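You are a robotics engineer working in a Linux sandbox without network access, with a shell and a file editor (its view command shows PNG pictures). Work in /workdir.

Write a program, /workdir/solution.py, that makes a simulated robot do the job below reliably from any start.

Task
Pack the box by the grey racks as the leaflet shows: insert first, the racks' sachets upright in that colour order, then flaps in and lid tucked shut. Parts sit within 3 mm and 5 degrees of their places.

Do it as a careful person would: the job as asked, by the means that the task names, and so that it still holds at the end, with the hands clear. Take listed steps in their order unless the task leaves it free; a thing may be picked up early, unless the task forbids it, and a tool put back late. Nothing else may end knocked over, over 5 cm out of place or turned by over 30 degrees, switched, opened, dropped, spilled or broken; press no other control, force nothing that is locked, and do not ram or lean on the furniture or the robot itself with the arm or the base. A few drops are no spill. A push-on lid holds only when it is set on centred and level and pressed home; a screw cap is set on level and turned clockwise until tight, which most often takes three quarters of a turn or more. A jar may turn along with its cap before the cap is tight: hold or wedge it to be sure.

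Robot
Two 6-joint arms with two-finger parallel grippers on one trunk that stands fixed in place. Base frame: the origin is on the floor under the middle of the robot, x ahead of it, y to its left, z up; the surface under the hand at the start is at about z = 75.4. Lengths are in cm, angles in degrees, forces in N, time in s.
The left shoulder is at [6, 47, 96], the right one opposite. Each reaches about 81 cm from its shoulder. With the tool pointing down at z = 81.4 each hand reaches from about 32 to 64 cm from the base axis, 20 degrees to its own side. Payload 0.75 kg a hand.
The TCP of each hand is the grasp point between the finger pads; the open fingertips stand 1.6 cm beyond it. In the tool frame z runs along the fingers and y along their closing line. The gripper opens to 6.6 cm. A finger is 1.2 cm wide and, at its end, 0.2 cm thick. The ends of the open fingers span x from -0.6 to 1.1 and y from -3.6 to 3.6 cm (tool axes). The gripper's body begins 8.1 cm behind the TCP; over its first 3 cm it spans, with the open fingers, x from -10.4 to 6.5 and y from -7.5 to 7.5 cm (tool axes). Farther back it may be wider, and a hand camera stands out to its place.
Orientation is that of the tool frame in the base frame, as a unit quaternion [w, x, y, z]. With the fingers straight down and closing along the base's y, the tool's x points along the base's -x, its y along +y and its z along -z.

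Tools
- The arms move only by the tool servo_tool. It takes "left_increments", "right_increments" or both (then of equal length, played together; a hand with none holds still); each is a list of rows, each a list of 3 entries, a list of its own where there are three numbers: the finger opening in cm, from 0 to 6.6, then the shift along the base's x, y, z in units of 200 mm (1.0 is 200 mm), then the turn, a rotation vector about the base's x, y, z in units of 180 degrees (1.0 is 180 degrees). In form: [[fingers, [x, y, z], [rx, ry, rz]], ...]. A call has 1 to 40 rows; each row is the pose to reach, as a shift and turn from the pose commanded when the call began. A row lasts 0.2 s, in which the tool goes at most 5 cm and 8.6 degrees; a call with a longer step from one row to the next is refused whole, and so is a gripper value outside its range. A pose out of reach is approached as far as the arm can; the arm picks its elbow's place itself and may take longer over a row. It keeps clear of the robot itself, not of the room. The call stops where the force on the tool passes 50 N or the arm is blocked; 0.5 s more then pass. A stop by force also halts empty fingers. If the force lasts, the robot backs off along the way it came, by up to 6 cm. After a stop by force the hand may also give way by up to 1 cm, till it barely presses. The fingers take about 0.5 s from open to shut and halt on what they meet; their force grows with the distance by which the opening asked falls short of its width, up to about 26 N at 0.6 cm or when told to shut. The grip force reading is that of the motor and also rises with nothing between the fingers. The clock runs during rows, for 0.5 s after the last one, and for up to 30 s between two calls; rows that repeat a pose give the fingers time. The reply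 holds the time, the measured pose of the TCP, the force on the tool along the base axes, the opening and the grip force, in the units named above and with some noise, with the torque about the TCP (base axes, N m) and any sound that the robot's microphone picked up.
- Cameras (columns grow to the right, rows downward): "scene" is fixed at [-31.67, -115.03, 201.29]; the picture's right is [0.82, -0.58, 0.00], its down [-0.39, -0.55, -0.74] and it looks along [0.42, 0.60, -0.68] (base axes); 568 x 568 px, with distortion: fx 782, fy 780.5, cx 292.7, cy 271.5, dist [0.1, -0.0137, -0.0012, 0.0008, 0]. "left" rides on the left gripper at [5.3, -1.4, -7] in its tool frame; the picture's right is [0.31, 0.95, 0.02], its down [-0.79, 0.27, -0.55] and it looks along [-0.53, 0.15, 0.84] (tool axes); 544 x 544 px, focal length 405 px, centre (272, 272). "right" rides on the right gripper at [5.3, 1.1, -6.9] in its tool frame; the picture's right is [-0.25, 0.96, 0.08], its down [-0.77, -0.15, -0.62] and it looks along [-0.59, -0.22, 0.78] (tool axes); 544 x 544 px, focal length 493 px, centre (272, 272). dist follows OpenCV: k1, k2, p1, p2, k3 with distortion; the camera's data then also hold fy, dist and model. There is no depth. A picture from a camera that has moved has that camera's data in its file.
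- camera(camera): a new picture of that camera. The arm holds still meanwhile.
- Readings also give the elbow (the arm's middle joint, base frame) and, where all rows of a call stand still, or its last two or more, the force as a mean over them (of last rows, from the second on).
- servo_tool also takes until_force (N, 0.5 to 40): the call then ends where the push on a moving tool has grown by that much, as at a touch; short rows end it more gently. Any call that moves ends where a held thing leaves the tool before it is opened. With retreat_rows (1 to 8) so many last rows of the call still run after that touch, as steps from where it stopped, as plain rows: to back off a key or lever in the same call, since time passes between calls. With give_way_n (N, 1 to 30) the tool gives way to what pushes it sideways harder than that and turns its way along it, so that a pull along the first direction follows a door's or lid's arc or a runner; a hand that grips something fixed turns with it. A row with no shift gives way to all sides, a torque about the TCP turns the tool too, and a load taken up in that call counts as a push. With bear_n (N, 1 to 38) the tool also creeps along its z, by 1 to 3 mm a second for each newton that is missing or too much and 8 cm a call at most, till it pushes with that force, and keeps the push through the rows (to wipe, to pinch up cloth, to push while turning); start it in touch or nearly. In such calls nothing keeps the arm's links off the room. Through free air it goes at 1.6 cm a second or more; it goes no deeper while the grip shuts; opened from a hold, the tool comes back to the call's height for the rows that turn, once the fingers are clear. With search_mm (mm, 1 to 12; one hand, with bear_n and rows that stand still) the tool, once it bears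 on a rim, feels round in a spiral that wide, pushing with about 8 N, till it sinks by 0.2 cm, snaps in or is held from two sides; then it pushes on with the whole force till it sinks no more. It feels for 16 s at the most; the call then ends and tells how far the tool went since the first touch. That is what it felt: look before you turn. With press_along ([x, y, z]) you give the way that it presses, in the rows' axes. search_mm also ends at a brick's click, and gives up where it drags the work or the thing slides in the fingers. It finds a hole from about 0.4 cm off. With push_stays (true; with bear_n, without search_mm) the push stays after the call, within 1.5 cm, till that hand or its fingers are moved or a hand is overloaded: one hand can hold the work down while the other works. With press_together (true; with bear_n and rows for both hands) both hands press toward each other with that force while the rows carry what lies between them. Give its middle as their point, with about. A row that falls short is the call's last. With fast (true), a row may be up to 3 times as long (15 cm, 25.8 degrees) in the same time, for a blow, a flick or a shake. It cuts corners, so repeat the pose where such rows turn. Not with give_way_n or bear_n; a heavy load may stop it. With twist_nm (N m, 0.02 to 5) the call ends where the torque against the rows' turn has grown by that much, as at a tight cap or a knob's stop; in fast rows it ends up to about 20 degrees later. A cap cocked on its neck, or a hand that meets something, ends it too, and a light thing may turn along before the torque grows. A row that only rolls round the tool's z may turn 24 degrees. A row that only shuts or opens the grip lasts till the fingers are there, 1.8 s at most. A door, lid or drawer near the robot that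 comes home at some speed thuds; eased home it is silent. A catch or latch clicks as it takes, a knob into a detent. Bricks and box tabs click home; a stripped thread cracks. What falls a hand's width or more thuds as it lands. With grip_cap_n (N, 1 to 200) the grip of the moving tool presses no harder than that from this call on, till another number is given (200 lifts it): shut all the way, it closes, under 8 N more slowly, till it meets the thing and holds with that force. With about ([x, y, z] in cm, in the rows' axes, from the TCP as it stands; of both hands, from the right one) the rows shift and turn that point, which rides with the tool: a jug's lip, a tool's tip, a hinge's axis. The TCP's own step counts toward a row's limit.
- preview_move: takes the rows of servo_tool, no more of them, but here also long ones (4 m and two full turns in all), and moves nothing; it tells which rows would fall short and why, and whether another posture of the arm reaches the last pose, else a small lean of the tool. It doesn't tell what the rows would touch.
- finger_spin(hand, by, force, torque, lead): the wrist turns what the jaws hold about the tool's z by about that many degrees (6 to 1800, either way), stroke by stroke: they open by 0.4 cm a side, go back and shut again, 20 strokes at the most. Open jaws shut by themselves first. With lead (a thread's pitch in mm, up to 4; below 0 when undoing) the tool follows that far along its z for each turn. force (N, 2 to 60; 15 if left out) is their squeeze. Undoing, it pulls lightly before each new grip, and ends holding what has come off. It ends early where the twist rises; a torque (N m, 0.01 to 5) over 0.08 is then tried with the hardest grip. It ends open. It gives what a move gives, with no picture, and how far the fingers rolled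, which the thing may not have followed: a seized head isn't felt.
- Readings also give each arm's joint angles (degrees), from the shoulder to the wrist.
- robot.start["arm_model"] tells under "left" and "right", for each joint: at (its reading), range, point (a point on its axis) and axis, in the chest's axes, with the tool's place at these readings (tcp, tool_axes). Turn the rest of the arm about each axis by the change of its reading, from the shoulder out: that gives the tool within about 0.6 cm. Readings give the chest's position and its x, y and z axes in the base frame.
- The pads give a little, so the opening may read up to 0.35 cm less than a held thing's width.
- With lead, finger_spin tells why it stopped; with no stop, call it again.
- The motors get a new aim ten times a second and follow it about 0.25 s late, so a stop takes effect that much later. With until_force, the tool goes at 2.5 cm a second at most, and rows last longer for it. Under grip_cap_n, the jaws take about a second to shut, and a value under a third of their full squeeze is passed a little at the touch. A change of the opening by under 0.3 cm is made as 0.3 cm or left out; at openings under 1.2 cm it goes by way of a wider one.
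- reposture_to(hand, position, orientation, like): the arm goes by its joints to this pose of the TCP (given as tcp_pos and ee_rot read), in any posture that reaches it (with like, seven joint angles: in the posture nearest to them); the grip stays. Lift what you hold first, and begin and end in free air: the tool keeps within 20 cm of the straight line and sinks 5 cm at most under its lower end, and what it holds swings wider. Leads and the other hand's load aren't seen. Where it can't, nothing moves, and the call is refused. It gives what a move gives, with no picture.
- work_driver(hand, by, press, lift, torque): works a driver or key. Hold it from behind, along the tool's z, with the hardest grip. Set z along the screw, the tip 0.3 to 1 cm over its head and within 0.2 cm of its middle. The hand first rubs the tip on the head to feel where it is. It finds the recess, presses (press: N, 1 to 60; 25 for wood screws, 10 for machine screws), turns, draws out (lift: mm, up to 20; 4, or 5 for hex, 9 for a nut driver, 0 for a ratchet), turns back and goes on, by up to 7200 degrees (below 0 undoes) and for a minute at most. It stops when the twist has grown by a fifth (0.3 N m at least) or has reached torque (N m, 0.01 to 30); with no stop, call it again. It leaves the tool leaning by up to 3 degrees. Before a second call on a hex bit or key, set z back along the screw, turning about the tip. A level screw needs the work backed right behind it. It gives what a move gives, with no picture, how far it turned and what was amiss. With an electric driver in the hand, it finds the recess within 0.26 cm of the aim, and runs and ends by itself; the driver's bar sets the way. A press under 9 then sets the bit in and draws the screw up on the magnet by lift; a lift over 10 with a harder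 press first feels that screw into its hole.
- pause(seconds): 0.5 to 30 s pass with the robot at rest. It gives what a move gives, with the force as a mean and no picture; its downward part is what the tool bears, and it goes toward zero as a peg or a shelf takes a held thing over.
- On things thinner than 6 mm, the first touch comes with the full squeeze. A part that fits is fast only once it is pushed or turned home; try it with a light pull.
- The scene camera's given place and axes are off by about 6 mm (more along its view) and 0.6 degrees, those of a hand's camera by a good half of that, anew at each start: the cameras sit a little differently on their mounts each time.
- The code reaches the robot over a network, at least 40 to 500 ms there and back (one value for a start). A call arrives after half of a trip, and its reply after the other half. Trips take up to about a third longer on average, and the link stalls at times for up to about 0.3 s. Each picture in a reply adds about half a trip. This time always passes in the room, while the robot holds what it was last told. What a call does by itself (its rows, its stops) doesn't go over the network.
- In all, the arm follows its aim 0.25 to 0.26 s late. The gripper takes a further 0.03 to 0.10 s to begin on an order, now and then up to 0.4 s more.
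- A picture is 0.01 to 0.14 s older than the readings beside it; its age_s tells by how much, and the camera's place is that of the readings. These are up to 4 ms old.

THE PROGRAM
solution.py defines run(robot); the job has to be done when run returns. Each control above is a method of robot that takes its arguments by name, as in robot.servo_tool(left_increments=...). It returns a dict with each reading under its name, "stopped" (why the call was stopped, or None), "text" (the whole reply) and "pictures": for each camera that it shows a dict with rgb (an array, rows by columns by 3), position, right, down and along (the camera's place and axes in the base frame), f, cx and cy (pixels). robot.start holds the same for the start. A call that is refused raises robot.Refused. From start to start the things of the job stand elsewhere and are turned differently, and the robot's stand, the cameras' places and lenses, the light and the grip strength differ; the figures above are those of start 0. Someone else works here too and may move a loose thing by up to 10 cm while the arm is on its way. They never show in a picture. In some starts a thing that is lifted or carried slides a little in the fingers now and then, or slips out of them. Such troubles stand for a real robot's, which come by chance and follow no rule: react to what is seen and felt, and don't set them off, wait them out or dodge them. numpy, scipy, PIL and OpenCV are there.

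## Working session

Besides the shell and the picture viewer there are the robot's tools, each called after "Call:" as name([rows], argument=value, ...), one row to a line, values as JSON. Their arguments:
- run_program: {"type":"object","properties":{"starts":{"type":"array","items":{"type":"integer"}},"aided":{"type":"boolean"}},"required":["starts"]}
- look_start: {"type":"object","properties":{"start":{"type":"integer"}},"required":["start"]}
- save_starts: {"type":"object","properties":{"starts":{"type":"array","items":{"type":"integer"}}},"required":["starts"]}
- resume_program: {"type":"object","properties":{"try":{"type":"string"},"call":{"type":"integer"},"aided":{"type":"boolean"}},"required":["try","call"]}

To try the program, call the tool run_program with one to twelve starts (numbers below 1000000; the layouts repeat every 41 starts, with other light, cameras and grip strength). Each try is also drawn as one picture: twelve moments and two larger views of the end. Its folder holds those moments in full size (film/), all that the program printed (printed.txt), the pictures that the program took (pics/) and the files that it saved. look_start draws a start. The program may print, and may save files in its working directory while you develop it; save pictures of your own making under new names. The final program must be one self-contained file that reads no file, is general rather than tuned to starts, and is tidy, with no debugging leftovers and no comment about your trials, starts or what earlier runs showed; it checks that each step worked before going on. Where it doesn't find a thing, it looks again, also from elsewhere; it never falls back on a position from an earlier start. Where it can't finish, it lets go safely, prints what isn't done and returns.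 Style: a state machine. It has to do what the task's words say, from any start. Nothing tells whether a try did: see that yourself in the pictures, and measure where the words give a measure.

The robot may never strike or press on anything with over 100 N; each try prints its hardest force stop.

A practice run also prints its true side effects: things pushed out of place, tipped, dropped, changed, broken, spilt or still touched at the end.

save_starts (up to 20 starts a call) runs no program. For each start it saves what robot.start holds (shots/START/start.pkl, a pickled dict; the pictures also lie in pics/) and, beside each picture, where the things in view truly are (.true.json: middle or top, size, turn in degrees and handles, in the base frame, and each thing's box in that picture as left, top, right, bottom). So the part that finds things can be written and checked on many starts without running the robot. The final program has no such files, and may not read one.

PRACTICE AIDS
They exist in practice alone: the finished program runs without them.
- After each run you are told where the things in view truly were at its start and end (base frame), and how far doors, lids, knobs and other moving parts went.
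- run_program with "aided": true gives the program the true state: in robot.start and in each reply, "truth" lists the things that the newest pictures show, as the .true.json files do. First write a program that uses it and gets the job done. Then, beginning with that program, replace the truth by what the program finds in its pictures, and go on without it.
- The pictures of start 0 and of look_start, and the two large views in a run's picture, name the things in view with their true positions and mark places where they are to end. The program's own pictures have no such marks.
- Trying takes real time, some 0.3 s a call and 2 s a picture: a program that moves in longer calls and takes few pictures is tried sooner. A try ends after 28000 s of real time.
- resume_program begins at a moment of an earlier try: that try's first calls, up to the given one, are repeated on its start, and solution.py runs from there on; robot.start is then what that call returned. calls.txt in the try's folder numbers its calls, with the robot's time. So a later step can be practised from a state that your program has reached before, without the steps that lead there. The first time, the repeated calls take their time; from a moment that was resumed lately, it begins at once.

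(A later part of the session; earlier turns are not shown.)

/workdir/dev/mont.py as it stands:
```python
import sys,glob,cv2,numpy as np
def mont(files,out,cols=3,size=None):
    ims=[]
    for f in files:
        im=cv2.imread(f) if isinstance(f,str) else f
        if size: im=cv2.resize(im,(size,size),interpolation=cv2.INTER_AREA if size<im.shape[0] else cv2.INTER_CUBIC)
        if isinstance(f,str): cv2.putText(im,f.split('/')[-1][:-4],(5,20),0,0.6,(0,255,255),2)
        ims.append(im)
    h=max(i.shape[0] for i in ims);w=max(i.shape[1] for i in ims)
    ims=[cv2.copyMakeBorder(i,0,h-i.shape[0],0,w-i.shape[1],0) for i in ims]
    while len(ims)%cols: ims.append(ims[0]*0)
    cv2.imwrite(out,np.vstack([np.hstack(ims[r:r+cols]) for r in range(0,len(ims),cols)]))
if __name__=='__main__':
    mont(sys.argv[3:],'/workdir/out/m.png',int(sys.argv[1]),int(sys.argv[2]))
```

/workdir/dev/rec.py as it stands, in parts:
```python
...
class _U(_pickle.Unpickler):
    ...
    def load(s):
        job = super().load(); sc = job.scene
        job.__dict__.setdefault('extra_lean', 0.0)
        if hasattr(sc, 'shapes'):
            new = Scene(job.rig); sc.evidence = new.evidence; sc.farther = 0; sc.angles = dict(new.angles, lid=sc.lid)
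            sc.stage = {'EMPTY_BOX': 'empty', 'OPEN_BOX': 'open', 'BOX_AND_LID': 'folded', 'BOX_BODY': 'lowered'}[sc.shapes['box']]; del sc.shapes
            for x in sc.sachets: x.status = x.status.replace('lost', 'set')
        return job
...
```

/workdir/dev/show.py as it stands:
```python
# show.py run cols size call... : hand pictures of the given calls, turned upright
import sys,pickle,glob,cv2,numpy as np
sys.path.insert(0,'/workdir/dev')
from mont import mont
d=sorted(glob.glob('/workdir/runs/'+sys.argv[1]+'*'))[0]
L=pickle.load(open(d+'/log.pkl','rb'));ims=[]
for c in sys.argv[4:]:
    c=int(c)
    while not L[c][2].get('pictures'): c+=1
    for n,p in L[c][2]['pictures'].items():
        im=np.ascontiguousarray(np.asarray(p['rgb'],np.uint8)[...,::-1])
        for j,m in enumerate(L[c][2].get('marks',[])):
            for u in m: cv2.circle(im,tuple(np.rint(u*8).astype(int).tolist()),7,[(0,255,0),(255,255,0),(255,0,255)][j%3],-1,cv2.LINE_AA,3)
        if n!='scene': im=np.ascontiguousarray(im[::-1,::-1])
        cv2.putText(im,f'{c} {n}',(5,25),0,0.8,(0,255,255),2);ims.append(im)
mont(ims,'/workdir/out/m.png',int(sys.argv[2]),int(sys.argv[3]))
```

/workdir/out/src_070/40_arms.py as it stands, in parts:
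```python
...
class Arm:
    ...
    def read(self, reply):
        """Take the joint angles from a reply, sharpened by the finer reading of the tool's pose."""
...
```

View /workdir/out/m.png

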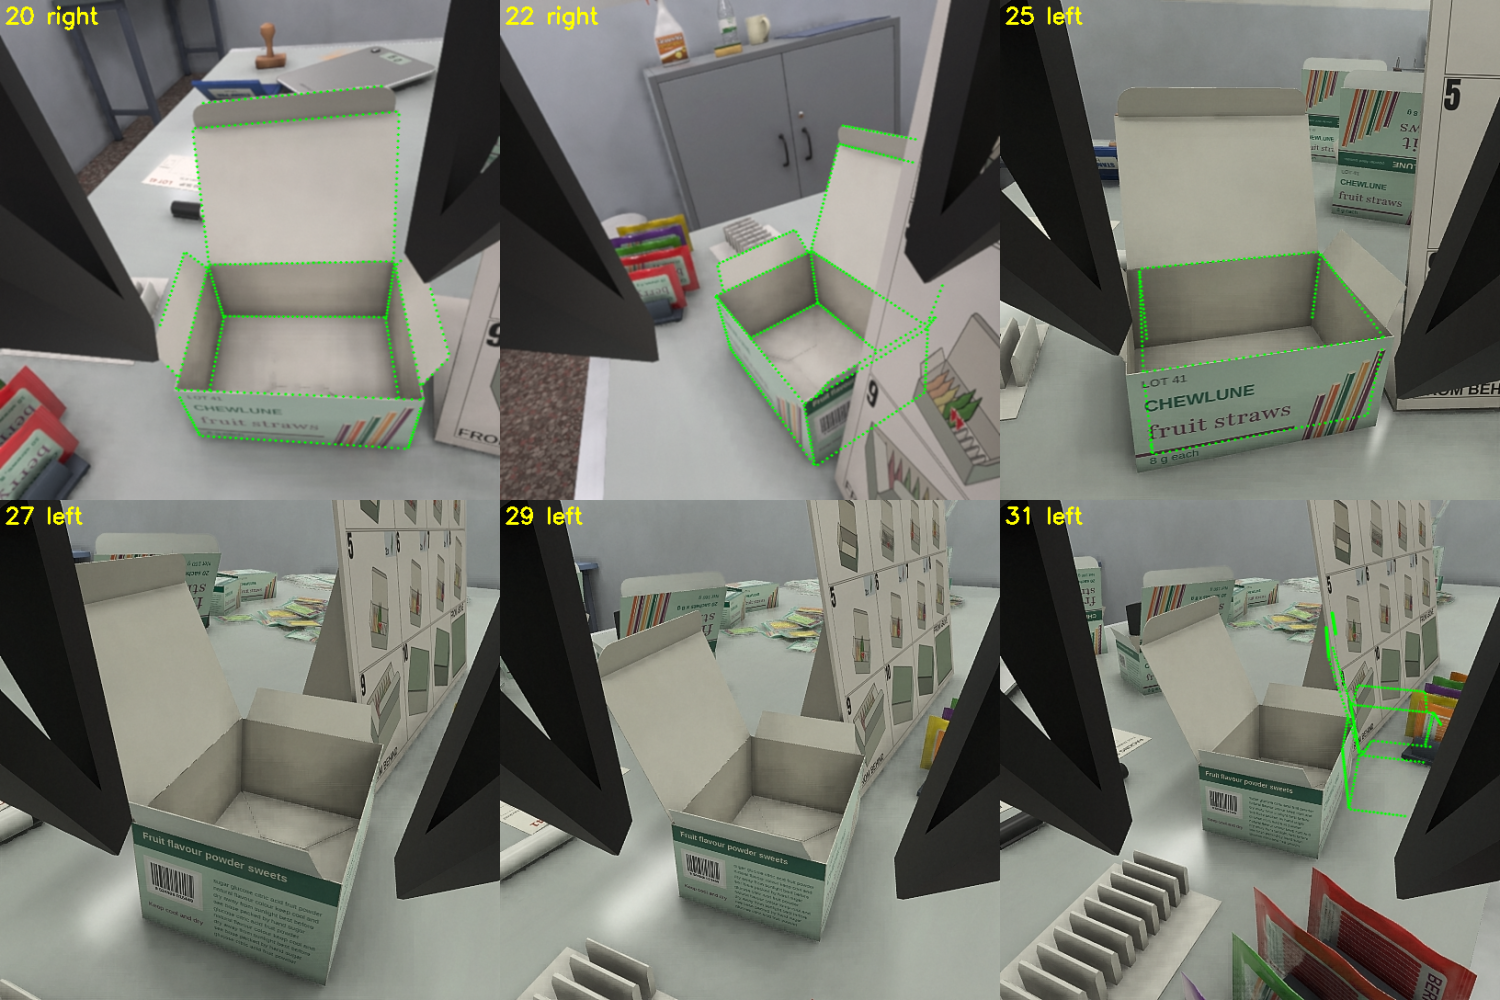

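```bash
cd /workdir && cat > dev/seq.py <<'E'
# seq.py RUN hand from to word : tool and sachets in box axes, call by call
import pickle,sys,glob,numpy as np
np.set_printoptions(precision=2,suppress=True,linewidth=220)
L=pickle.load(open(glob.glob('/workdir/runs/'+sys.argv[1]+'*')[0]+'/log.pkl','rb'));h=sys.argv[2]
for c in range(int(sys.argv[3]),int(sys.argv[4])+1):
    r=L[c][2]
    if L[c][0]=='camera': continue
    tr=r.get('truth') or []
    B=[t for t in tr if t['name']=='variety box']
    if not B: print(c);continue
    B=B[0];a=np.radians(B['yaw']+90);R=np.array([[np.cos(a),np.sin(a),0],[-np.sin(a),np.cos(a),0],[0,0,1]])
    loc=lambda p:(np.array(p)-B['centre'])@R.T
    print(c,r['time_s'],'ask',round(list(L[c][1].values())[0][-1][0],2) if L[c][0]=='servo_tool' else '','w',r[h+'_gripper_width'],'G',r[h+'_grip_force'],loc(r[h+'_tcp_pos']),B['centre'],B['tilt'],*[t['name'][0]+str(loc(t['centre'])) for t in tr if 'corners' in t and any(w in t['name'] for w in sys.argv[5:]) and np.abs(loc(t['centre'])).max()<15],r.get('heard') or '')
E
python3 dev/seq.py 071_start303 left 219 252 orange lemon; python3 dev/show.py 071_start303 3 500 226 228 229 249 278 280
```

```text
219 394.1 ask 0.0 w 0.24 G 7.4 [0.45 3.36 3.01] [44.7, 5.5, 77.7] 0 o[0.34 5.5  0.  ] o[-0.12  4.17  0.  ] l[0.07 2.98 0.  ] 
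220 395.8 ask 0.0 w 0.24 G 6.8 [0.43 3.06 3.3 ] [44.7, 5.5, 77.7] 0 o[0.34 5.5  0.  ] o[-0.05  4.05  0.  ] l[0.02 2.79 0.2 ] 
221 397.2 ask 0.9 w 0.88 G 0.0 [0.41 3.13 3.1 ] [44.7, 5.5, 77.7] 0 o[0.34 5.5  0.  ] o[-0.12  4.17  0.  ] l[0.02 2.79 0.  ] 
222 398.7 ask 0.9 w 0.88 G 0.0 [0.22 3.33 5.62] [44.7, 5.5, 77.7] 0 o[0.34 5.5  0.  ] o[-0.12  4.17  0.  ] l[-0.14  2.94  1.4 ] 
223 400.2 ask 0.0 w 0.0 G 28.8 [0.29 3.8  5.72] [44.7, 5.0, 77.7] 0 o[0.34 5.48 0.  ] o[-0.12  4.05  0.  ] l[-0.17  3.03  1.5 ] 
224 401.2 ask 1.8 w 1.8 G 0.0 [0.42 3.75 9.66] [44.7, 4.9, 77.7] 0 o[0.43 5.47 0.  ] o[-0.03  4.15  0.  ] l[-0.31  3.09  0.  ] 
225 403.4 ask 6.6 w 6.6 G 0.0 [-2.39  3.6  10.55] [44.7, 4.9, 77.7] 0 o[0.43 5.47 0.  ] o[-0.03  4.15  0.  ] l[-0.31  3.09  0.  ] 
227 407.7 ask 6.6 w 6.6 G 0.2 [ 0.18  7.12 10.65] [44.7, 4.9, 77.7] 0 o[0.43 5.47 0.  ] o[-0.03  4.15  0.  ] l[-0.31  3.09  0.  ] 
230 412.9 ask 0.9 w 0.86 G 0.1 [0.16 3.99 9.22] [44.7, 4.9, 77.7] 0 o[0.43 5.47 0.  ] o[-0.03  4.15  0.  ] l[-0.31  3.09  0.  ] 
231 414.6 ask 0.9 w 0.86 G 0.1 [0.1  3.61 7.4 ] [44.7, 4.9, 77.7] 0 o[0.43 5.47 0.  ] o[-0.03  4.15  0.  ] l[-0.31  3.09  0.  ] 
232 416.1 ask 0.9 w 0.86 G 0.1 [0.   3.95 5.36] [44.7, 4.9, 77.7] 0 o[0.43 5.47 0.  ] o[-0.03  4.15  0.  ] l[-0.31  3.09  0.  ] 
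233 417.7 ask 0.9 w 0.86 G 0.0 [0.18 4.09 5.26] [44.7, 4.9, 77.7] 0 o[0.43 5.47 0.  ] o[-0.03  4.15  0.  ] l[-0.31  3.09  0.  ] 
234 419.4 ask 0.9 w 0.86 G 0.1 [0.3  3.9  5.58] [44.7, 4.9, 77.7] 0 o[0.43 5.47 0.  ] o[0.04 4.03 0.  ] l[-0.31  3.09  0.  ] 
235 420.7 ask 0.9 w 0.86 G 0.2 [0.21 3.87 3.51] [44.7, 4.9, 77.7] 0 o[0.43 5.47 0.  ] o[ 0.02  3.93 -0.3 ] l[-0.36  2.89  0.  ] 
236 422.3 ask 0.9 w 0.88 G 0.4 [0.21 3.83 3.26] [44.7, 4.9, 77.7] 0 o[0.43 5.47 0.  ] o[ 0.02  3.93 -0.3 ] l[-0.27  2.87 -0.1 ] 
237 424.0 ask 0.0 w 0.0 G 24.4 [0.15 3.4  3.21] [44.6, 5.3, 77.7] 0 o[0.36 5.6  0.  ] o[-0.08  3.96 -0.4 ] l[-0.27  2.87 -0.1 ] 
238 430.0 ask 0.9 w 0.0 G 0.0 [0.13 3.4  3.18] [44.6, 5.3, 77.7] 0 o[0.36 5.6  0.  ] o[-0.08  3.96 -0.4 ] l[-0.27  2.87 -0.1 ] 
239 436.1 ask 2.5 w 0.0 G 0.1 [0.14 3.41 3.15] [44.6, 5.3, 77.7] 0 o[0.39 5.69 0.  ] o[-0.08  3.96 -0.4 ] l[-0.36  2.89 -0.2 ] 
240 437.0 ask 2.5 w 0.0 G 0.2 [0.18 3.31 2.94] [44.6, 5.3, 77.7] 0 o[0.39 5.69 0.  ] o[-0.08  3.96 -0.4 ] l[-0.27  2.87 -0.3 ] 
241 438.6 ask 2.5 w 0.0 G 0.1 [0.12 3.29 2.82] [44.6, 5.3, 77.7] 0 o[0.39 5.69 0.  ] o[-0.08  3.96 -0.4 ] l[-0.36  2.89 -0.3 ] 
242 444.7 ask 0.0 w 0.0 G 0.1 [0.19 3.16 2.77] [44.5, 5.4, 77.7] 0 o[0.39 5.69 0.  ] o[-0.01  3.83 -0.5 ] l[-0.29  2.77 -0.3 ] 
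243 450.7 ask 0.9 w 0.0 G 0.0 [0.22 3.17 2.74] [44.5, 5.4, 77.7] 0 o[0.39 5.69 0.  ] o[ 0.02  3.93 -0.5 ] l[-0.27  2.87 -0.3 ] 
244 456.8 ask 2.5 w 0.0 G 0.1 [0.22 3.17 2.71] [44.5, 5.4, 77.7] 0 o[0.41 5.79 0.  ] o[ 0.02  3.93 -0.5 ] l[-0.27  2.87 -0.4 ] 
245 459.6 ask 2.5 w 0.0 G 0.0 [ 0.19  3.22 11.96] [44.6, 5.3, 77.7] 0 o[0.36 5.6  0.  ] o[0.29 2.61 0.  ] l[-0.18  2.43  8.7 ] 
246 460.7 ask 6.6 w 0.0 G 0.0 [ 0.19  3.22 11.96] [44.6, 5.3, 77.7] 0 o[0.36 5.6  0.  ] o[0.29 2.61 0.  ] l[-0.18  2.43  8.7 ] 
247 465.1 ask 6.6 w 0.0 G 0.1 [ 0.19  3.22 11.96] [44.6, 5.3, 77.7] 0 o[0.36 5.6  0.  ] o[0.29 2.61 0.  ] l[-0.18  2.43  8.7 ] 
248 467.9 ask 6.6 w 0.0 G 0.1 [-9.33  2.38 20.33] [44.6, 5.3, 77.7] 0 o[0.36 5.6  0.  ] o[0.29 2.61 0.  ] 
250 471.8 ask 6.6 w 0.0 G 0.0 [-11.35  34.69  26.89] [44.6, 5.3, 77.7] 0 o[0.36 5.6  0.  ] o[0.29 2.61 0.  ] 
251 474.0 ask 6.6 w 0.0 G 0.1 [-8.51 25.98 27.63] [44.6, 5.3, 77.7] 0 o[0.36 5.6  0.  ] o[0.29 2.61 0.  ] 
```

View /workdir/out/m.png

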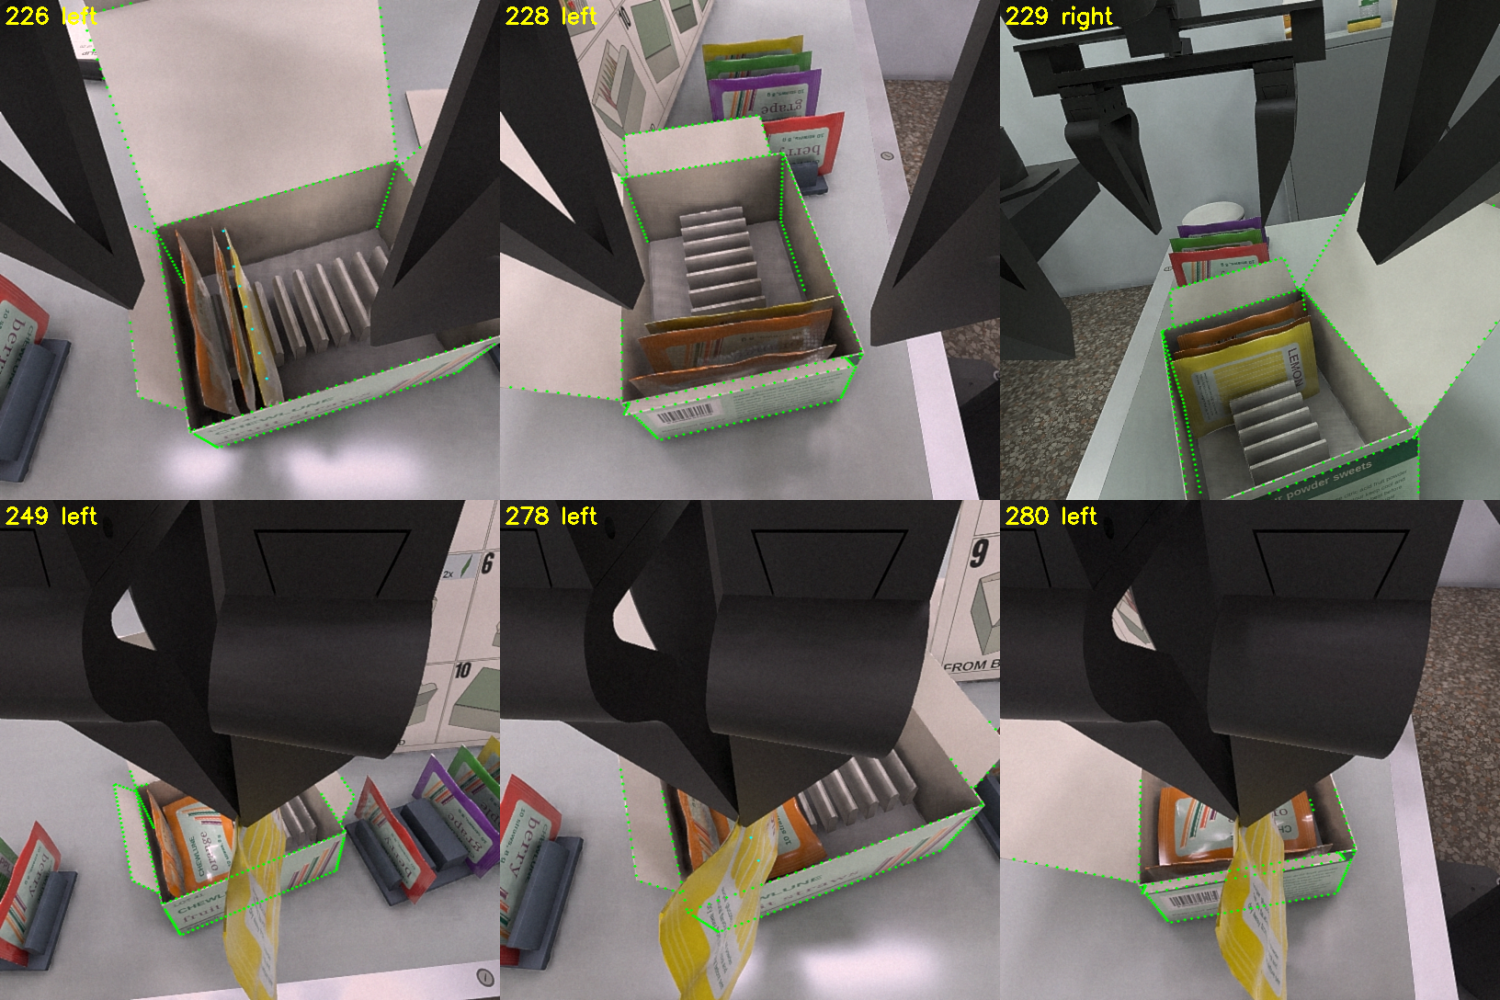

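```bash
cd /workdir && cat > dev/retakes.py <<'E'
import sys,glob,re
n=0
for pat in sys.argv[1:]:
  for d in sorted(glob.glob('/workdir/runs/'+pat+'*')):
    try: N=open(d+'/notes.txt').read().split('\n')
    except Exception: continue
    n+=1;last={};pend=None
    for l in N:
        m=re.search(r'\[(\d+) .*TOP (\d) \[(.*?)\] q \[(.*?)\] true \[(.*?)\]',l)
        if m:
            s=int(m.group(2));o,q,t=[list(map(float,m.group(i).split())) for i in (3,4,5)]
            if pend: print(pend,'->',o,'true',t[:2]);pend=None
            last[s]=(o,t);cur=s
        if '== retake_sachet' in l:
            o,t=last[cur];g=1.268+last[cur-1][0][1]-o[1] if cur else 9
            pend=f'{d[-12:]} {l.split()[0]} slot {cur} {o} true {t[0]} gap {g:.2f}'
        if pend and 'width' in l: pend+=' w'+l.split()[-1]
        if pend and 'TROUBLE' in l: pend+=' TROUBLE'
print(n)
E
python3 dev/retakes.py 060 061 062 064 067 071; grep -h "pitch.*width 0.0[0-9]" runs/06*/notes.txt runs/07*/notes.txt | wc -l;  grep -H "pitch.*width 0.0[0-9]" runs/06*/notes.txt runs/07*/notes.txt
```

```text
060_start206 [407 slot 9 [-0.06, 0.65] true -0.1 gap 0.56 w0.10 -> [-0.29, 0.39] true [-0.3, -0.05]
060_start206 [436 slot 9 [-0.29, 0.39] true -0.3 gap 0.82 w0.10 -> [-0.24, 0.55] true [-0.3, -0.05]
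060_start207 [406 slot 9 [-0.17, 0.65] true -0.13 gap 0.46 w0.09 -> [-0.2, 0.65] true [-0.23, 0.1]
060_start207 [433 slot 9 [-0.2, 0.65] true -0.23 gap 0.46 w0.09 -> [-0.34, 0.43] true [-0.31, -0.09]
060_start209 [116 slot 0 [-0.26, -0.3] true -0.36 gap 9.00 w0.20 -> [-0.06, -0.08] true [-0.09, -0.11]
060_start210 [370 slot 8 [-0.25, -0.02] true -0.04 gap 0.97 w0.20 -> [-0.12, 0.03] true [-0.13, -0.06]
060_start211 [408 slot 9 [0.29, -0.02] true 0.3 gap 0.79 w0.24 TROUBLE -> [0.21, 0.29] true [0.3, 0.06]
060_start211 [457 slot 9 [0.21, 0.29] true 0.3 gap 0.48 w0.22 TROUBLE -> [-0.07, 0.65] true [-0.01, 0.05]
060_start213 [275 slot 3 [0.22, -0.34] true 0.22 gap 1.43 w0.20 -> [0.04, -0.36] true [0.02, -0.12]
060_start215 [367 slot 7 [0.22, 0.15] true 0.15 gap 1.08 w0.23 -> [-0.03, -0.14] true [-0.05, -0.06]
060_start216 [116 slot 0 [0.26, -0.16] true 0.3 gap 9.00 w0.07 -> [-0.02, -0.44] true [0.0, -0.17]
061_start218 [308 slot 6 [0.24, -0.08] true 0.27 gap 1.21 w0.20 -> [0.25, -0.32] true [0.23, -0.16]
061_start218 [338 slot 6 [0.25, -0.32] true 0.23 gap 1.45 w0.20 -> [0.16, -0.38] true [0.14, -0.12]
062_start238 [125 slot 0 [0.22, 0.03] true 0.22 gap 9.00 w0.11 -> [-0.06, -0.38] true [-0.14, -0.09]
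064_start239 [303 slot 6 [-0.17, -0.46] true -0.14 gap 1.37 w0.19 -> [0.14, -0.38] true [0.16, -0.16]
064_start241 [302 slot 6 [0.22, -0.24] true 0.28 gap 1.23 w0.23 -> [-0.03, -0.3] true [-0.02, -0.15]
064_start243 [244 slot 4 [0.18, -0.26] true 0.26 gap 1.21 w0.26 -> [-0.0, -0.12] true [0.07, -0.05]
064_start244 [305 slot 6 [0.24, -0.26] true 0.28 gap 1.23 w0.23 -> [-0.03, -0.32] true [-0.13, -0.21]
064_start258 [244 slot 4 [0.17, -0.14] true 0.17 gap 1.27 w0.19 -> [0.13, -0.18] true [0.03, -0.03]
064_start261 [124 slot 0 [0.17, -0.38] true 0.21 gap 9.00 w0.09 -> [-0.07, -0.38] true [0.0, -0.21]
064_start261 [214 slot 2 [-0.23, -0.34] true -0.16 gap 1.29 w0.10 -> [-0.0, -0.36] true [0.06, -0.15]
064_start261 [446 slot 8 [-0.19, 0.02] true -0.06 gap 1.21 w0.20 -> [-0.11, -0.24] true [0.03, -0.05]
067_start247 [371 slot 8 [-0.39, 0.03] true -0.38 gap 0.94 w0.26 -> [-0.36, 0.25] true [-0.34, -0.03]
067_start247 [398 slot 8 [-0.36, 0.25] true -0.34 gap 0.72 w0.25 -> [-0.31, 0.21] true [-0.19, 0.05]
067_start247 [427 slot 8 [-0.31, 0.21] true -0.19 gap 0.76 w0.25 -> [-0.31, 0.11] true [-0.27, -0.06]
067_start252 [404 slot 8 [0.17, -0.44] true 0.04 gap 1.39 w0.22 -> [0.05, -0.48] true [0.04, -0.25]
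067_start254 [412 slot 9 [-0.17, 0.05] true -0.2 gap 0.88 w0.27 -> [0.01, 0.59] true [0.1, 0.18]
067_start291 [397 slot 6 [0.17, -0.36] true 0.24 gap 1.25 w0.22 -> [0.16, -0.26] true [0.15, -0.09]
067_start299 [224 slot 3 [-0.32, -0.16] true -0.29 gap 1.68 w0.20 -> [-0.31, -0.2] true [-0.21, -0.09]
067_start299 [255 slot 3 [-0.31, -0.2] true -0.21 gap 1.72 w0.24 -> [0.24, -0.16] true [0.35, -0.04]
067_start299 [284 slot 3 [0.24, -0.16] true 0.35 gap 1.68 w0.20 -> [0.11, -0.18] true [0.19, -0.14]
071_start303 [229 slot 2 [-0.33, 0.41] true -0.31 gap 0.52 w0.00 w0.00 TROUBLE -> [0.0, 0.31] true [0.29, -0.42]
071_start305 [246 slot 4 [-0.17, -0.34] true -0.15 gap 1.57 w0.20 -> [-0.11, -0.26] true [-0.06, -0.11]
071_start305 [305 slot 5 [0.23, -0.36] true 0.31 gap 1.37 w0.27 -> [-0.01, -0.2] true [0.02, -0.1]
071_start307 [279 slot 5 [-0.21, -0.14] true -0.2 gap 1.05 w0.20 -> [0.07, -0.12] true [0.1, -0.09]
071_start307 [344 slot 6 [-0.16, -0.08] true -0.1 gap 1.23 w0.20 -> [0.02, -0.08] true [0.0, -0.07]
72
40
runs/060_start205/notes.txt:[280 542s]   pitch 20 width 0.08
runs/060_start207/notes.txt:[411 783s]   pitch 20 width 0.09
runs/060_start207/notes.txt:[438 831s]   pitch 20 width 0.09
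runs/060_start208/notes.txt:[156 254s]   pitch 20 width 0.08
runs/060_start208/notes.txt:[187 303s]   pitch 30 width 0.08
runs/060_start208/notes.txt:[278 433s]   pitch 20 width 0.08
runs/060_start209/notes.txt:[185 301s]   pitch 20 width 0.08
runs/060_start210/notes.txt:[408 618s]   pitch 20 width 0.07
runs/060_start212/notes.txt:[154 286s]   pitch 20 width 0.08
runs/060_start216/notes.txt:[122 196s]   pitch 20 width 0.07
runs/061_start220/notes.txt:[171 282s]   pitch 35 width 0.07
runs/061_start224/notes.txt:[198 347s]   pitch 25 width 0.09
runs/061_start225/notes.txt:[108 182s]   pitch 20 width 0.09
runs/061_start225/notes.txt:[260 414s]   pitch 20 width 0.09
runs/061_start225/notes.txt:[379 599s]   pitch 20 width 0.09
runs/061_start228/notes.txt:[367 583s]   pitch 25 width 0.07
runs/062_start236/notes.txt:[318 488s]   pitch 20 width 0.07
runs/062_start240/notes.txt:[89 165s]   pitch 20 width 0.09
runs/064_start237/notes.txt:[186 337s]   pitch 20 width 0.09
runs/064_start237/notes.txt:[216 391s]   pitch 20 width 0.07
runs/064_start259/notes.txt:[453 752s]   pitch 30 width 0.00
runs/064_start259/notes.txt:[456 756s]   pitch 30 width 0.00
runs/064_start259/notes.txt:[494 822s]   pitch 35 width 0.00
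runs/064_start259/notes.txt:[497 826s]   pitch 35 width 0.00
runs/064_start259/notes.txt:[512 855s]   pitch 30 width 0.00
runs/064_start259/notes.txt:[517 862s]   pitch 30 width 0.00
runs/064_start259/notes.txt:[534 893s]   pitch 30 width 0.00
runs/064_start259/notes.txt:[537 897s]   pitch 30 width 0.06
runs/064_start259/notes.txt:[554 927s]   pitch 30 width 0.00
runs/064_start259/notes.txt:[557 930s]   pitch 30 width 0.00
runs/064_start261/notes.txt:[129 201s]   pitch 30 width 0.09
runs/064_start261/notes.txt:[193 308s]   pitch 30 width 0.07
runs/067_start249/notes.txt:[91 156s]   pitch 20 width 0.09
runs/067_start254/notes.txt:[106 172s]   pitch 20 width 0.09
runs/067_start254/notes.txt:[266 412s]   pitch 20 width 0.09
runs/071_start303/notes.txt:[237 424s]   pitch 20 width 0.00
runs/071_start303/notes.txt:[242 445s]   pitch 20 width 0.00
runs/071_start306/notes.txt:[296 525s]   pitch 20 width 0.07
runs/071_start309/notes.txt:[158 304s]   pitch 20 width 0.08
runs/071_start309/notes.txt:[189 361s]   pitch 20 width 0.08
```

```bash
cd /workdir && sed -n 1,200p src/30_vision.py; grep -n -i "leaflet" src/20_shapes.py; cat dev/snap.py
```

```text
# ---------------------------------------------------------------- pictures

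class Picture:
    """A hand camera's picture, with the joint readings at which it was taken."""

    def __init__(self, raw, hand, joints):
        self.hand, self.joints = hand, joints
        self.rgb = cv2.GaussianBlur(np.asarray(raw["rgb"], np.float32), (0, 0), 0.8)
        self.log = np.log(self.rgb + 60)
        self.focal = raw["f"]
        self.centre = np.array([raw["cx"], raw["cy"]]) - 0.5
        self.free = np.ones(self.rgb.shape[:2], np.uint8)

    def project(self, points):
        """Pixels of points that are given in the camera's axes."""
        return self.centre + self.focal * points[..., :2] / np.maximum(points[..., 2:], 0.3)

    def cover(self, points, margin=6):
        """Ignore what lies behind the convex body with these corners."""
        hull = cv2.convexHull(np.rint(self.project(points)).astype(np.int32))
        cv2.fillConvexPoly(self.free, hull, 0)
        cv2.polylines(self.free, [hull], True, 0, 2 * margin)

    def without(self, *bodies):
        picture = copy.copy(self)
        picture.free = self.free.copy()
        for points in bodies:
            picture.cover(points)
        return picture

    def at(self, image, uv):
        rows, columns = self.free.shape
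        return image[np.rint(uv[..., 1]).astype(int).clip(0, rows - 1),
                     np.rint(uv[..., 0]).astype(int).clip(0, columns - 1)]

    def shows(self, uv):
        within = (uv > 3).all(-1) & (uv < np.array(self.free.shape[::-1]) - 4).all(-1)
        return within & (self.at(self.free, uv) > 0)

    def outline(self, shape, T):
        """Which of a shape's edge points are in view, their pixels and their normals."""
        points = apply(T, shape.points)
        uv = self.project(points)
        seen = self.shows(uv) & (points[:, 2] > 1)
        seen[seen] = ~shape.hides(shape.points[seen], inv(T)[:3, 3])
        tangent = unit(self.project(apply(T, (shape.points + 0.01 * shape.along)[seen])) - uv[seen])
        return seen, uv[seen], tangent[:, ::-1] * [1, -1]

    def edges_near(self, uv, normal, reach, length, darker=False):
        """Offsets and weights of the edges that cross each normal within reach."""
        steps = np.arange(-reach - 2.0, reach + 3)
        line = uv[:, None] + normal[:, None] * steps[:, None]
        profile = 0
        for aside in np.linspace(-length, length, 5):
            grid = (line + aside * (normal[:, ::-1] * [-1, 1])[:, None]).astype(np.float32)
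            profile = profile + cv2.remap(self.log, grid, None, cv2.INTER_LINEAR, borderMode=cv2.BORDER_REPLICATE) / 5
        change = profile[:, 2:] - profile[:, :-2]
        strength = norm(change) / np.sqrt(3)
        if darker:
            strength *= change.sum(-1) < 0
        before, here, after = strength[:, :-2], strength[:, 1:-1], strength[:, 2:]
        peak = (here > before) & (here >= after) & self.shows(line[:, 2:-2])
        offset = steps[2:-2] + peak * 0.5 * (before - after) / np.minimum(before - 2 * here + after, -1e-6)
        return offset, peak * here ** 3 / (here ** 3 + 0.025 ** 3) * (1 + 4 * np.minimum(here, 0.25))

    @cached_property
    def lines(self):
        """For each of eight directions, how clearly an edge that runs that way passes near each pixel."""
        dx, dy = (cv2.Sobel(self.log, -1, *order, scale=0.25) for order in ((1, 0), (0, 1)))
        maps = []
        for angle in np.arange(8) * np.pi / 8:
            c, s = float(np.cos(angle)), float(np.sin(angle))
            end = np.rint([5 * c, 5 * s]).astype(int)
            kernel = cv2.line(np.zeros((11, 11), np.float32), (5 - end).tolist(), (5 + end).tolist(), 1)
            across = norm(cv2.filter2D(c * dy - s * dx, -1, kernel / kernel.sum()))
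            along = cv2.filter2D(norm(c * dx + s * dy), -1, kernel / kernel.sum())
            clear = np.maximum(across - 1.5 * along, 0) * self.free
            near = cv2.dilate(clear / (clear + 0.03), cv2.getStructuringElement(cv2.MORPH_ELLIPSE, (9, 9)))
            maps.append(cv2.GaussianBlur(near, (0, 0), 3))
        return np.stack(maps, -1)

    @cached_property
    def white(self):
        """The colour of the picture's lighter half."""
        pixels = self.rgb[self.free > 0][::7]
        return np.median(pixels[pixels.sum(1) >= np.median(pixels.sum(1))], axis=0)

    @cached_property
    def hsv(self):
        return cv2.cvtColor(self.rgb / self.white, cv2.COLOR_RGB2HSV)

    @cached_property
    def vivid(self):
        _, saturation, value = cv2.split(self.hsv)
        return ramp(saturation, 0.15, 0.45) * ramp(saturation * value, 0.05, 0.15) * self.free

    @cached_property
    def dark(self):
        return ramp(self.hsv[..., 2], 0.6, 0.4) * (1 - self.vivid) * self.free

    def tone(self, hue, T):
        """How strongly each pixel has the very colour of the sachet at T, whatever its brightness."""
        chroma = np.log(self.rgb / self.white + 0.05)
        chroma -= chroma.mean(2, keepdims=True)
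        uv = self.project(apply(T, SACHET_BORDER))
        own = np.float32(unit(self.at(self.tint(hue), uv) @ self.at(chroma, uv)))
        return np.maximum(chroma @ own - 1.5 * norm(np.cross(chroma, own)), 0)

    def tint(self, hue):
        return self.vivid * ramp(np.abs(wrap(self.hsv[..., 0] - hue)), *hue_tolerance(hue))


def ramp(x, zero, one):
    return np.clip((x - zero) / (one - zero), 0, 1)


def same_colour(hue, other):
    return abs(wrap(hue - other)) < 0.7 * hue_tolerance(other)[0]


def hue_tolerance(hue):
    """Red, orange and yellow lie close together; green and purple have room."""
    return (22, 9) if abs(wrap(hue - 25)) < 50 else (45, 22)


@dataclass
class Fit:
    pose: np.ndarray      # of the shape, in the camera's axes
    change: np.ndarray    # shift and turn from the expected pose, in the shape's axes
    cov: np.ndarray
    support: float        # the share of the visible outline that lies on edges
    count: int            # the number of visible outline points


def nudged(T, change):
    return T @ pose(change[3:], change[:3])


def difference(A, B):
    """The change that nudges A into B."""
    step = inv(A) @ B
    return np.r_[step[:3, 3], turn_of(step)]


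def fit_shape(picture, shape, expected, cov, widths=(8, 5, 3, 2, 1.2), start=None, darker=False):
    """Pull a shape's outline onto the picture's edges, narrowing the catch width (pixels) in steps."""
    change = np.zeros(6) if start is None else difference(expected, start)
    prior = np.linalg.inv(cov)
    for width in widths:
        seen, uv, normal = picture.outline(shape, nudged(expected, change))
        if len(uv) < 12:
            return Fit(expected, np.zeros(6), cov, 0.0, len(uv))
        offset, weight = picture.edges_near(uv, normal, int(3 * width + 2), min(3 + width, 8), darker)
        slopes = [picture.project(apply(nudged(expected, change + d), shape.points[seen])) - uv
                  for d in 1e-3 * np.eye(6)]
        J = (np.array(slopes) * normal).sum(-1).T / 1e-3
        step = np.zeros(6)
        for _ in range(8):
            pull = weight * np.exp(-0.5 * ((offset - (J @ step)[:, None]) / width) ** 2)
            total = pull.sum(1) + 1e-9
            trust = total / (total + 0.15)
            weighted = J.T * trust / (2 * width) ** 2
            info = weighted @ J + prior
            step = np.linalg.solve(info, weighted @ ((pull * offset).sum(1) / total) - prior @ change)
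        change = change + step
    return Fit(nudged(expected, change), change, np.linalg.inv(info), trust.mean(), len(uv))


def spread(*sigmas):
    return np.diag(np.square(np.array(sigmas, float)))


def camera_on_hand(picture, given, opening):
    """The camera's true pose in tool axes, from where the fingers show in its picture, or None."""
    shape = finger_shape(opening)
    seen, _, normal = picture.outline(shape, inv(given))
    offsets = np.array(list(itertools.product(np.arange(-1.35, 1.4, 0.15), repeat=3)))
    uv = picture.project(apply(inv(given), shape.points[seen] + offsets[:, None]))
    grey = picture.log.mean(2)
    contrast = picture.at(grey, uv - 5 * normal) - picture.at(grey, uv + 5 * normal)
    start = inv(given) @ shift(*offsets[contrast.clip(-0.3, 0.3).mean(1).argmax()])
    about_camera = np.array([difference(inv(given), inv(moved(given, d[:3], d[3:]))) for d in 0.01 * np.eye(6)]).T
    cov = about_camera @ spread(30, 30, 38, 22, 22, 22) @ about_camera.T
    fit = fit_shape(picture, shape, inv(given), cov, (5, 3, 2, 1, 1), start, darker=True)
    return inv(fit.pose) if fit.support > 0.7 else None


def scan(score, T, spans, step, turn_step):
    """Score all poses on a grid round T. Gives their changes from T and their scores, the best first."""
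    ticks = [np.linspace(-span, span, 2 * int(np.ceil(span / size)) + 1)
             for span, size in zip(spans, [step] * 3 + [turn_step] * 3)]
    shifts, turns = (np.array(list(itertools.product(*part))) for part in (ticks[:3], ticks[3:]))
    offsets = (shifts @ T[:3, :3].T)[:, None]
    scores = np.array([score(T @ pose(turn), offsets) for turn in turns])
    turn, place = np.unravel_index(np.argsort(-scores, axis=None)[:3000], scores.shape)
    return np.hstack([shifts[place], turns[turn]]), scores[turn, place]


def line_score(picture, shape, unseen):
15:LEAFLET_Y, LEAFLET_TOP, LEAFLET_LEAN = 21.2, 30.6, 15.0
16:LEAFLET_CELL, LEAFLET_ROWS = 10.3, (27.5, 18.5, 9.55)
121:def on_leaflet(points):
122:    """Points on the leaflet's face, given as (to the left, up), in the axes of its foot."""
123:    return apply(rot_y(LEAFLET_LEAN), np.insert(np.asarray(points, float), 0, 0, axis=-1))
126:def leaflet_shape():
127:    edges = [[[left, 0.8], [left, LEAFLET_ROWS[0]]] for left in LEAFLET_CELL * np.arange(-1, 2)]
128:    edges += [[[left, 0], [left, LEAFLET_TOP]] for left in (LEAFLET_Y, -LEAFLET_Y)]
129:    edges += [[[20.5, up], [-20.5, up]] for up in (0, LEAFLET_TOP) + LEAFLET_ROWS]
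130:    return Shape(on_leaflet(edges), step=0.8)
165:LEAFLET = leaflet_shape()
170:# Where the repeating edges of insert and leaflet would go on, had they been counted wrongly.
172:PAST_LEAFLET = Shape(both_sides(on_leaflet([[[23, up], [30, up]] for up in (0,) + LEAFLET_ROWS])), step=1.5)
import sys,io,pickle,glob,numpy as np
sys.path.insert(0,'/workdir/dev')
from replay import load
np.set_printoptions(precision=2,suppress=True,linewidth=200)
class F:
    Refused=RuntimeError
    def __init__(s,L): s.start=L[0][2]
    def camera(s,camera): return s.reply
def states(g,run,name):
    """yield (call, job, iterator of (call, picture, reply)) for each visit of a state"""
    d=sorted(glob.glob('/workdir/runs/'+run))[0];L=pickle.load(open(d+'/log.pkl','rb'));S=pickle.load(open(d+'/snaps.pkl','rb'));ks=sorted(S)
    for c,e in zip(ks,ks[1:]+[len(L)-1]):
        if S[c][0] not in name.split(): continue
        f=F(L);g['_REC']=g['_Rec'](f);job=g['_U'](io.BytesIO(S[c][1])).load()
        for h,a in job.rig.arms.items():
            if not hasattr(a,'least_rise'): a.__dict__={**g['Arm'](f.start,h).__dict__,**a.__dict__}
        def pics():
            for i in range(c+1,e+1):
                n,k,r=L[i]
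                if n=='servo_tool' and 'refused' not in r:
                    for h,a in job.rig.arms.items():
                        b=a.joints;a.read(r);job.world.hand_went(h,np.abs(a.joints-b).max())
                elif n=='camera': f.reply=r;yield i,job.scene.look(k['camera']),r
        yield c,job,pics()
```

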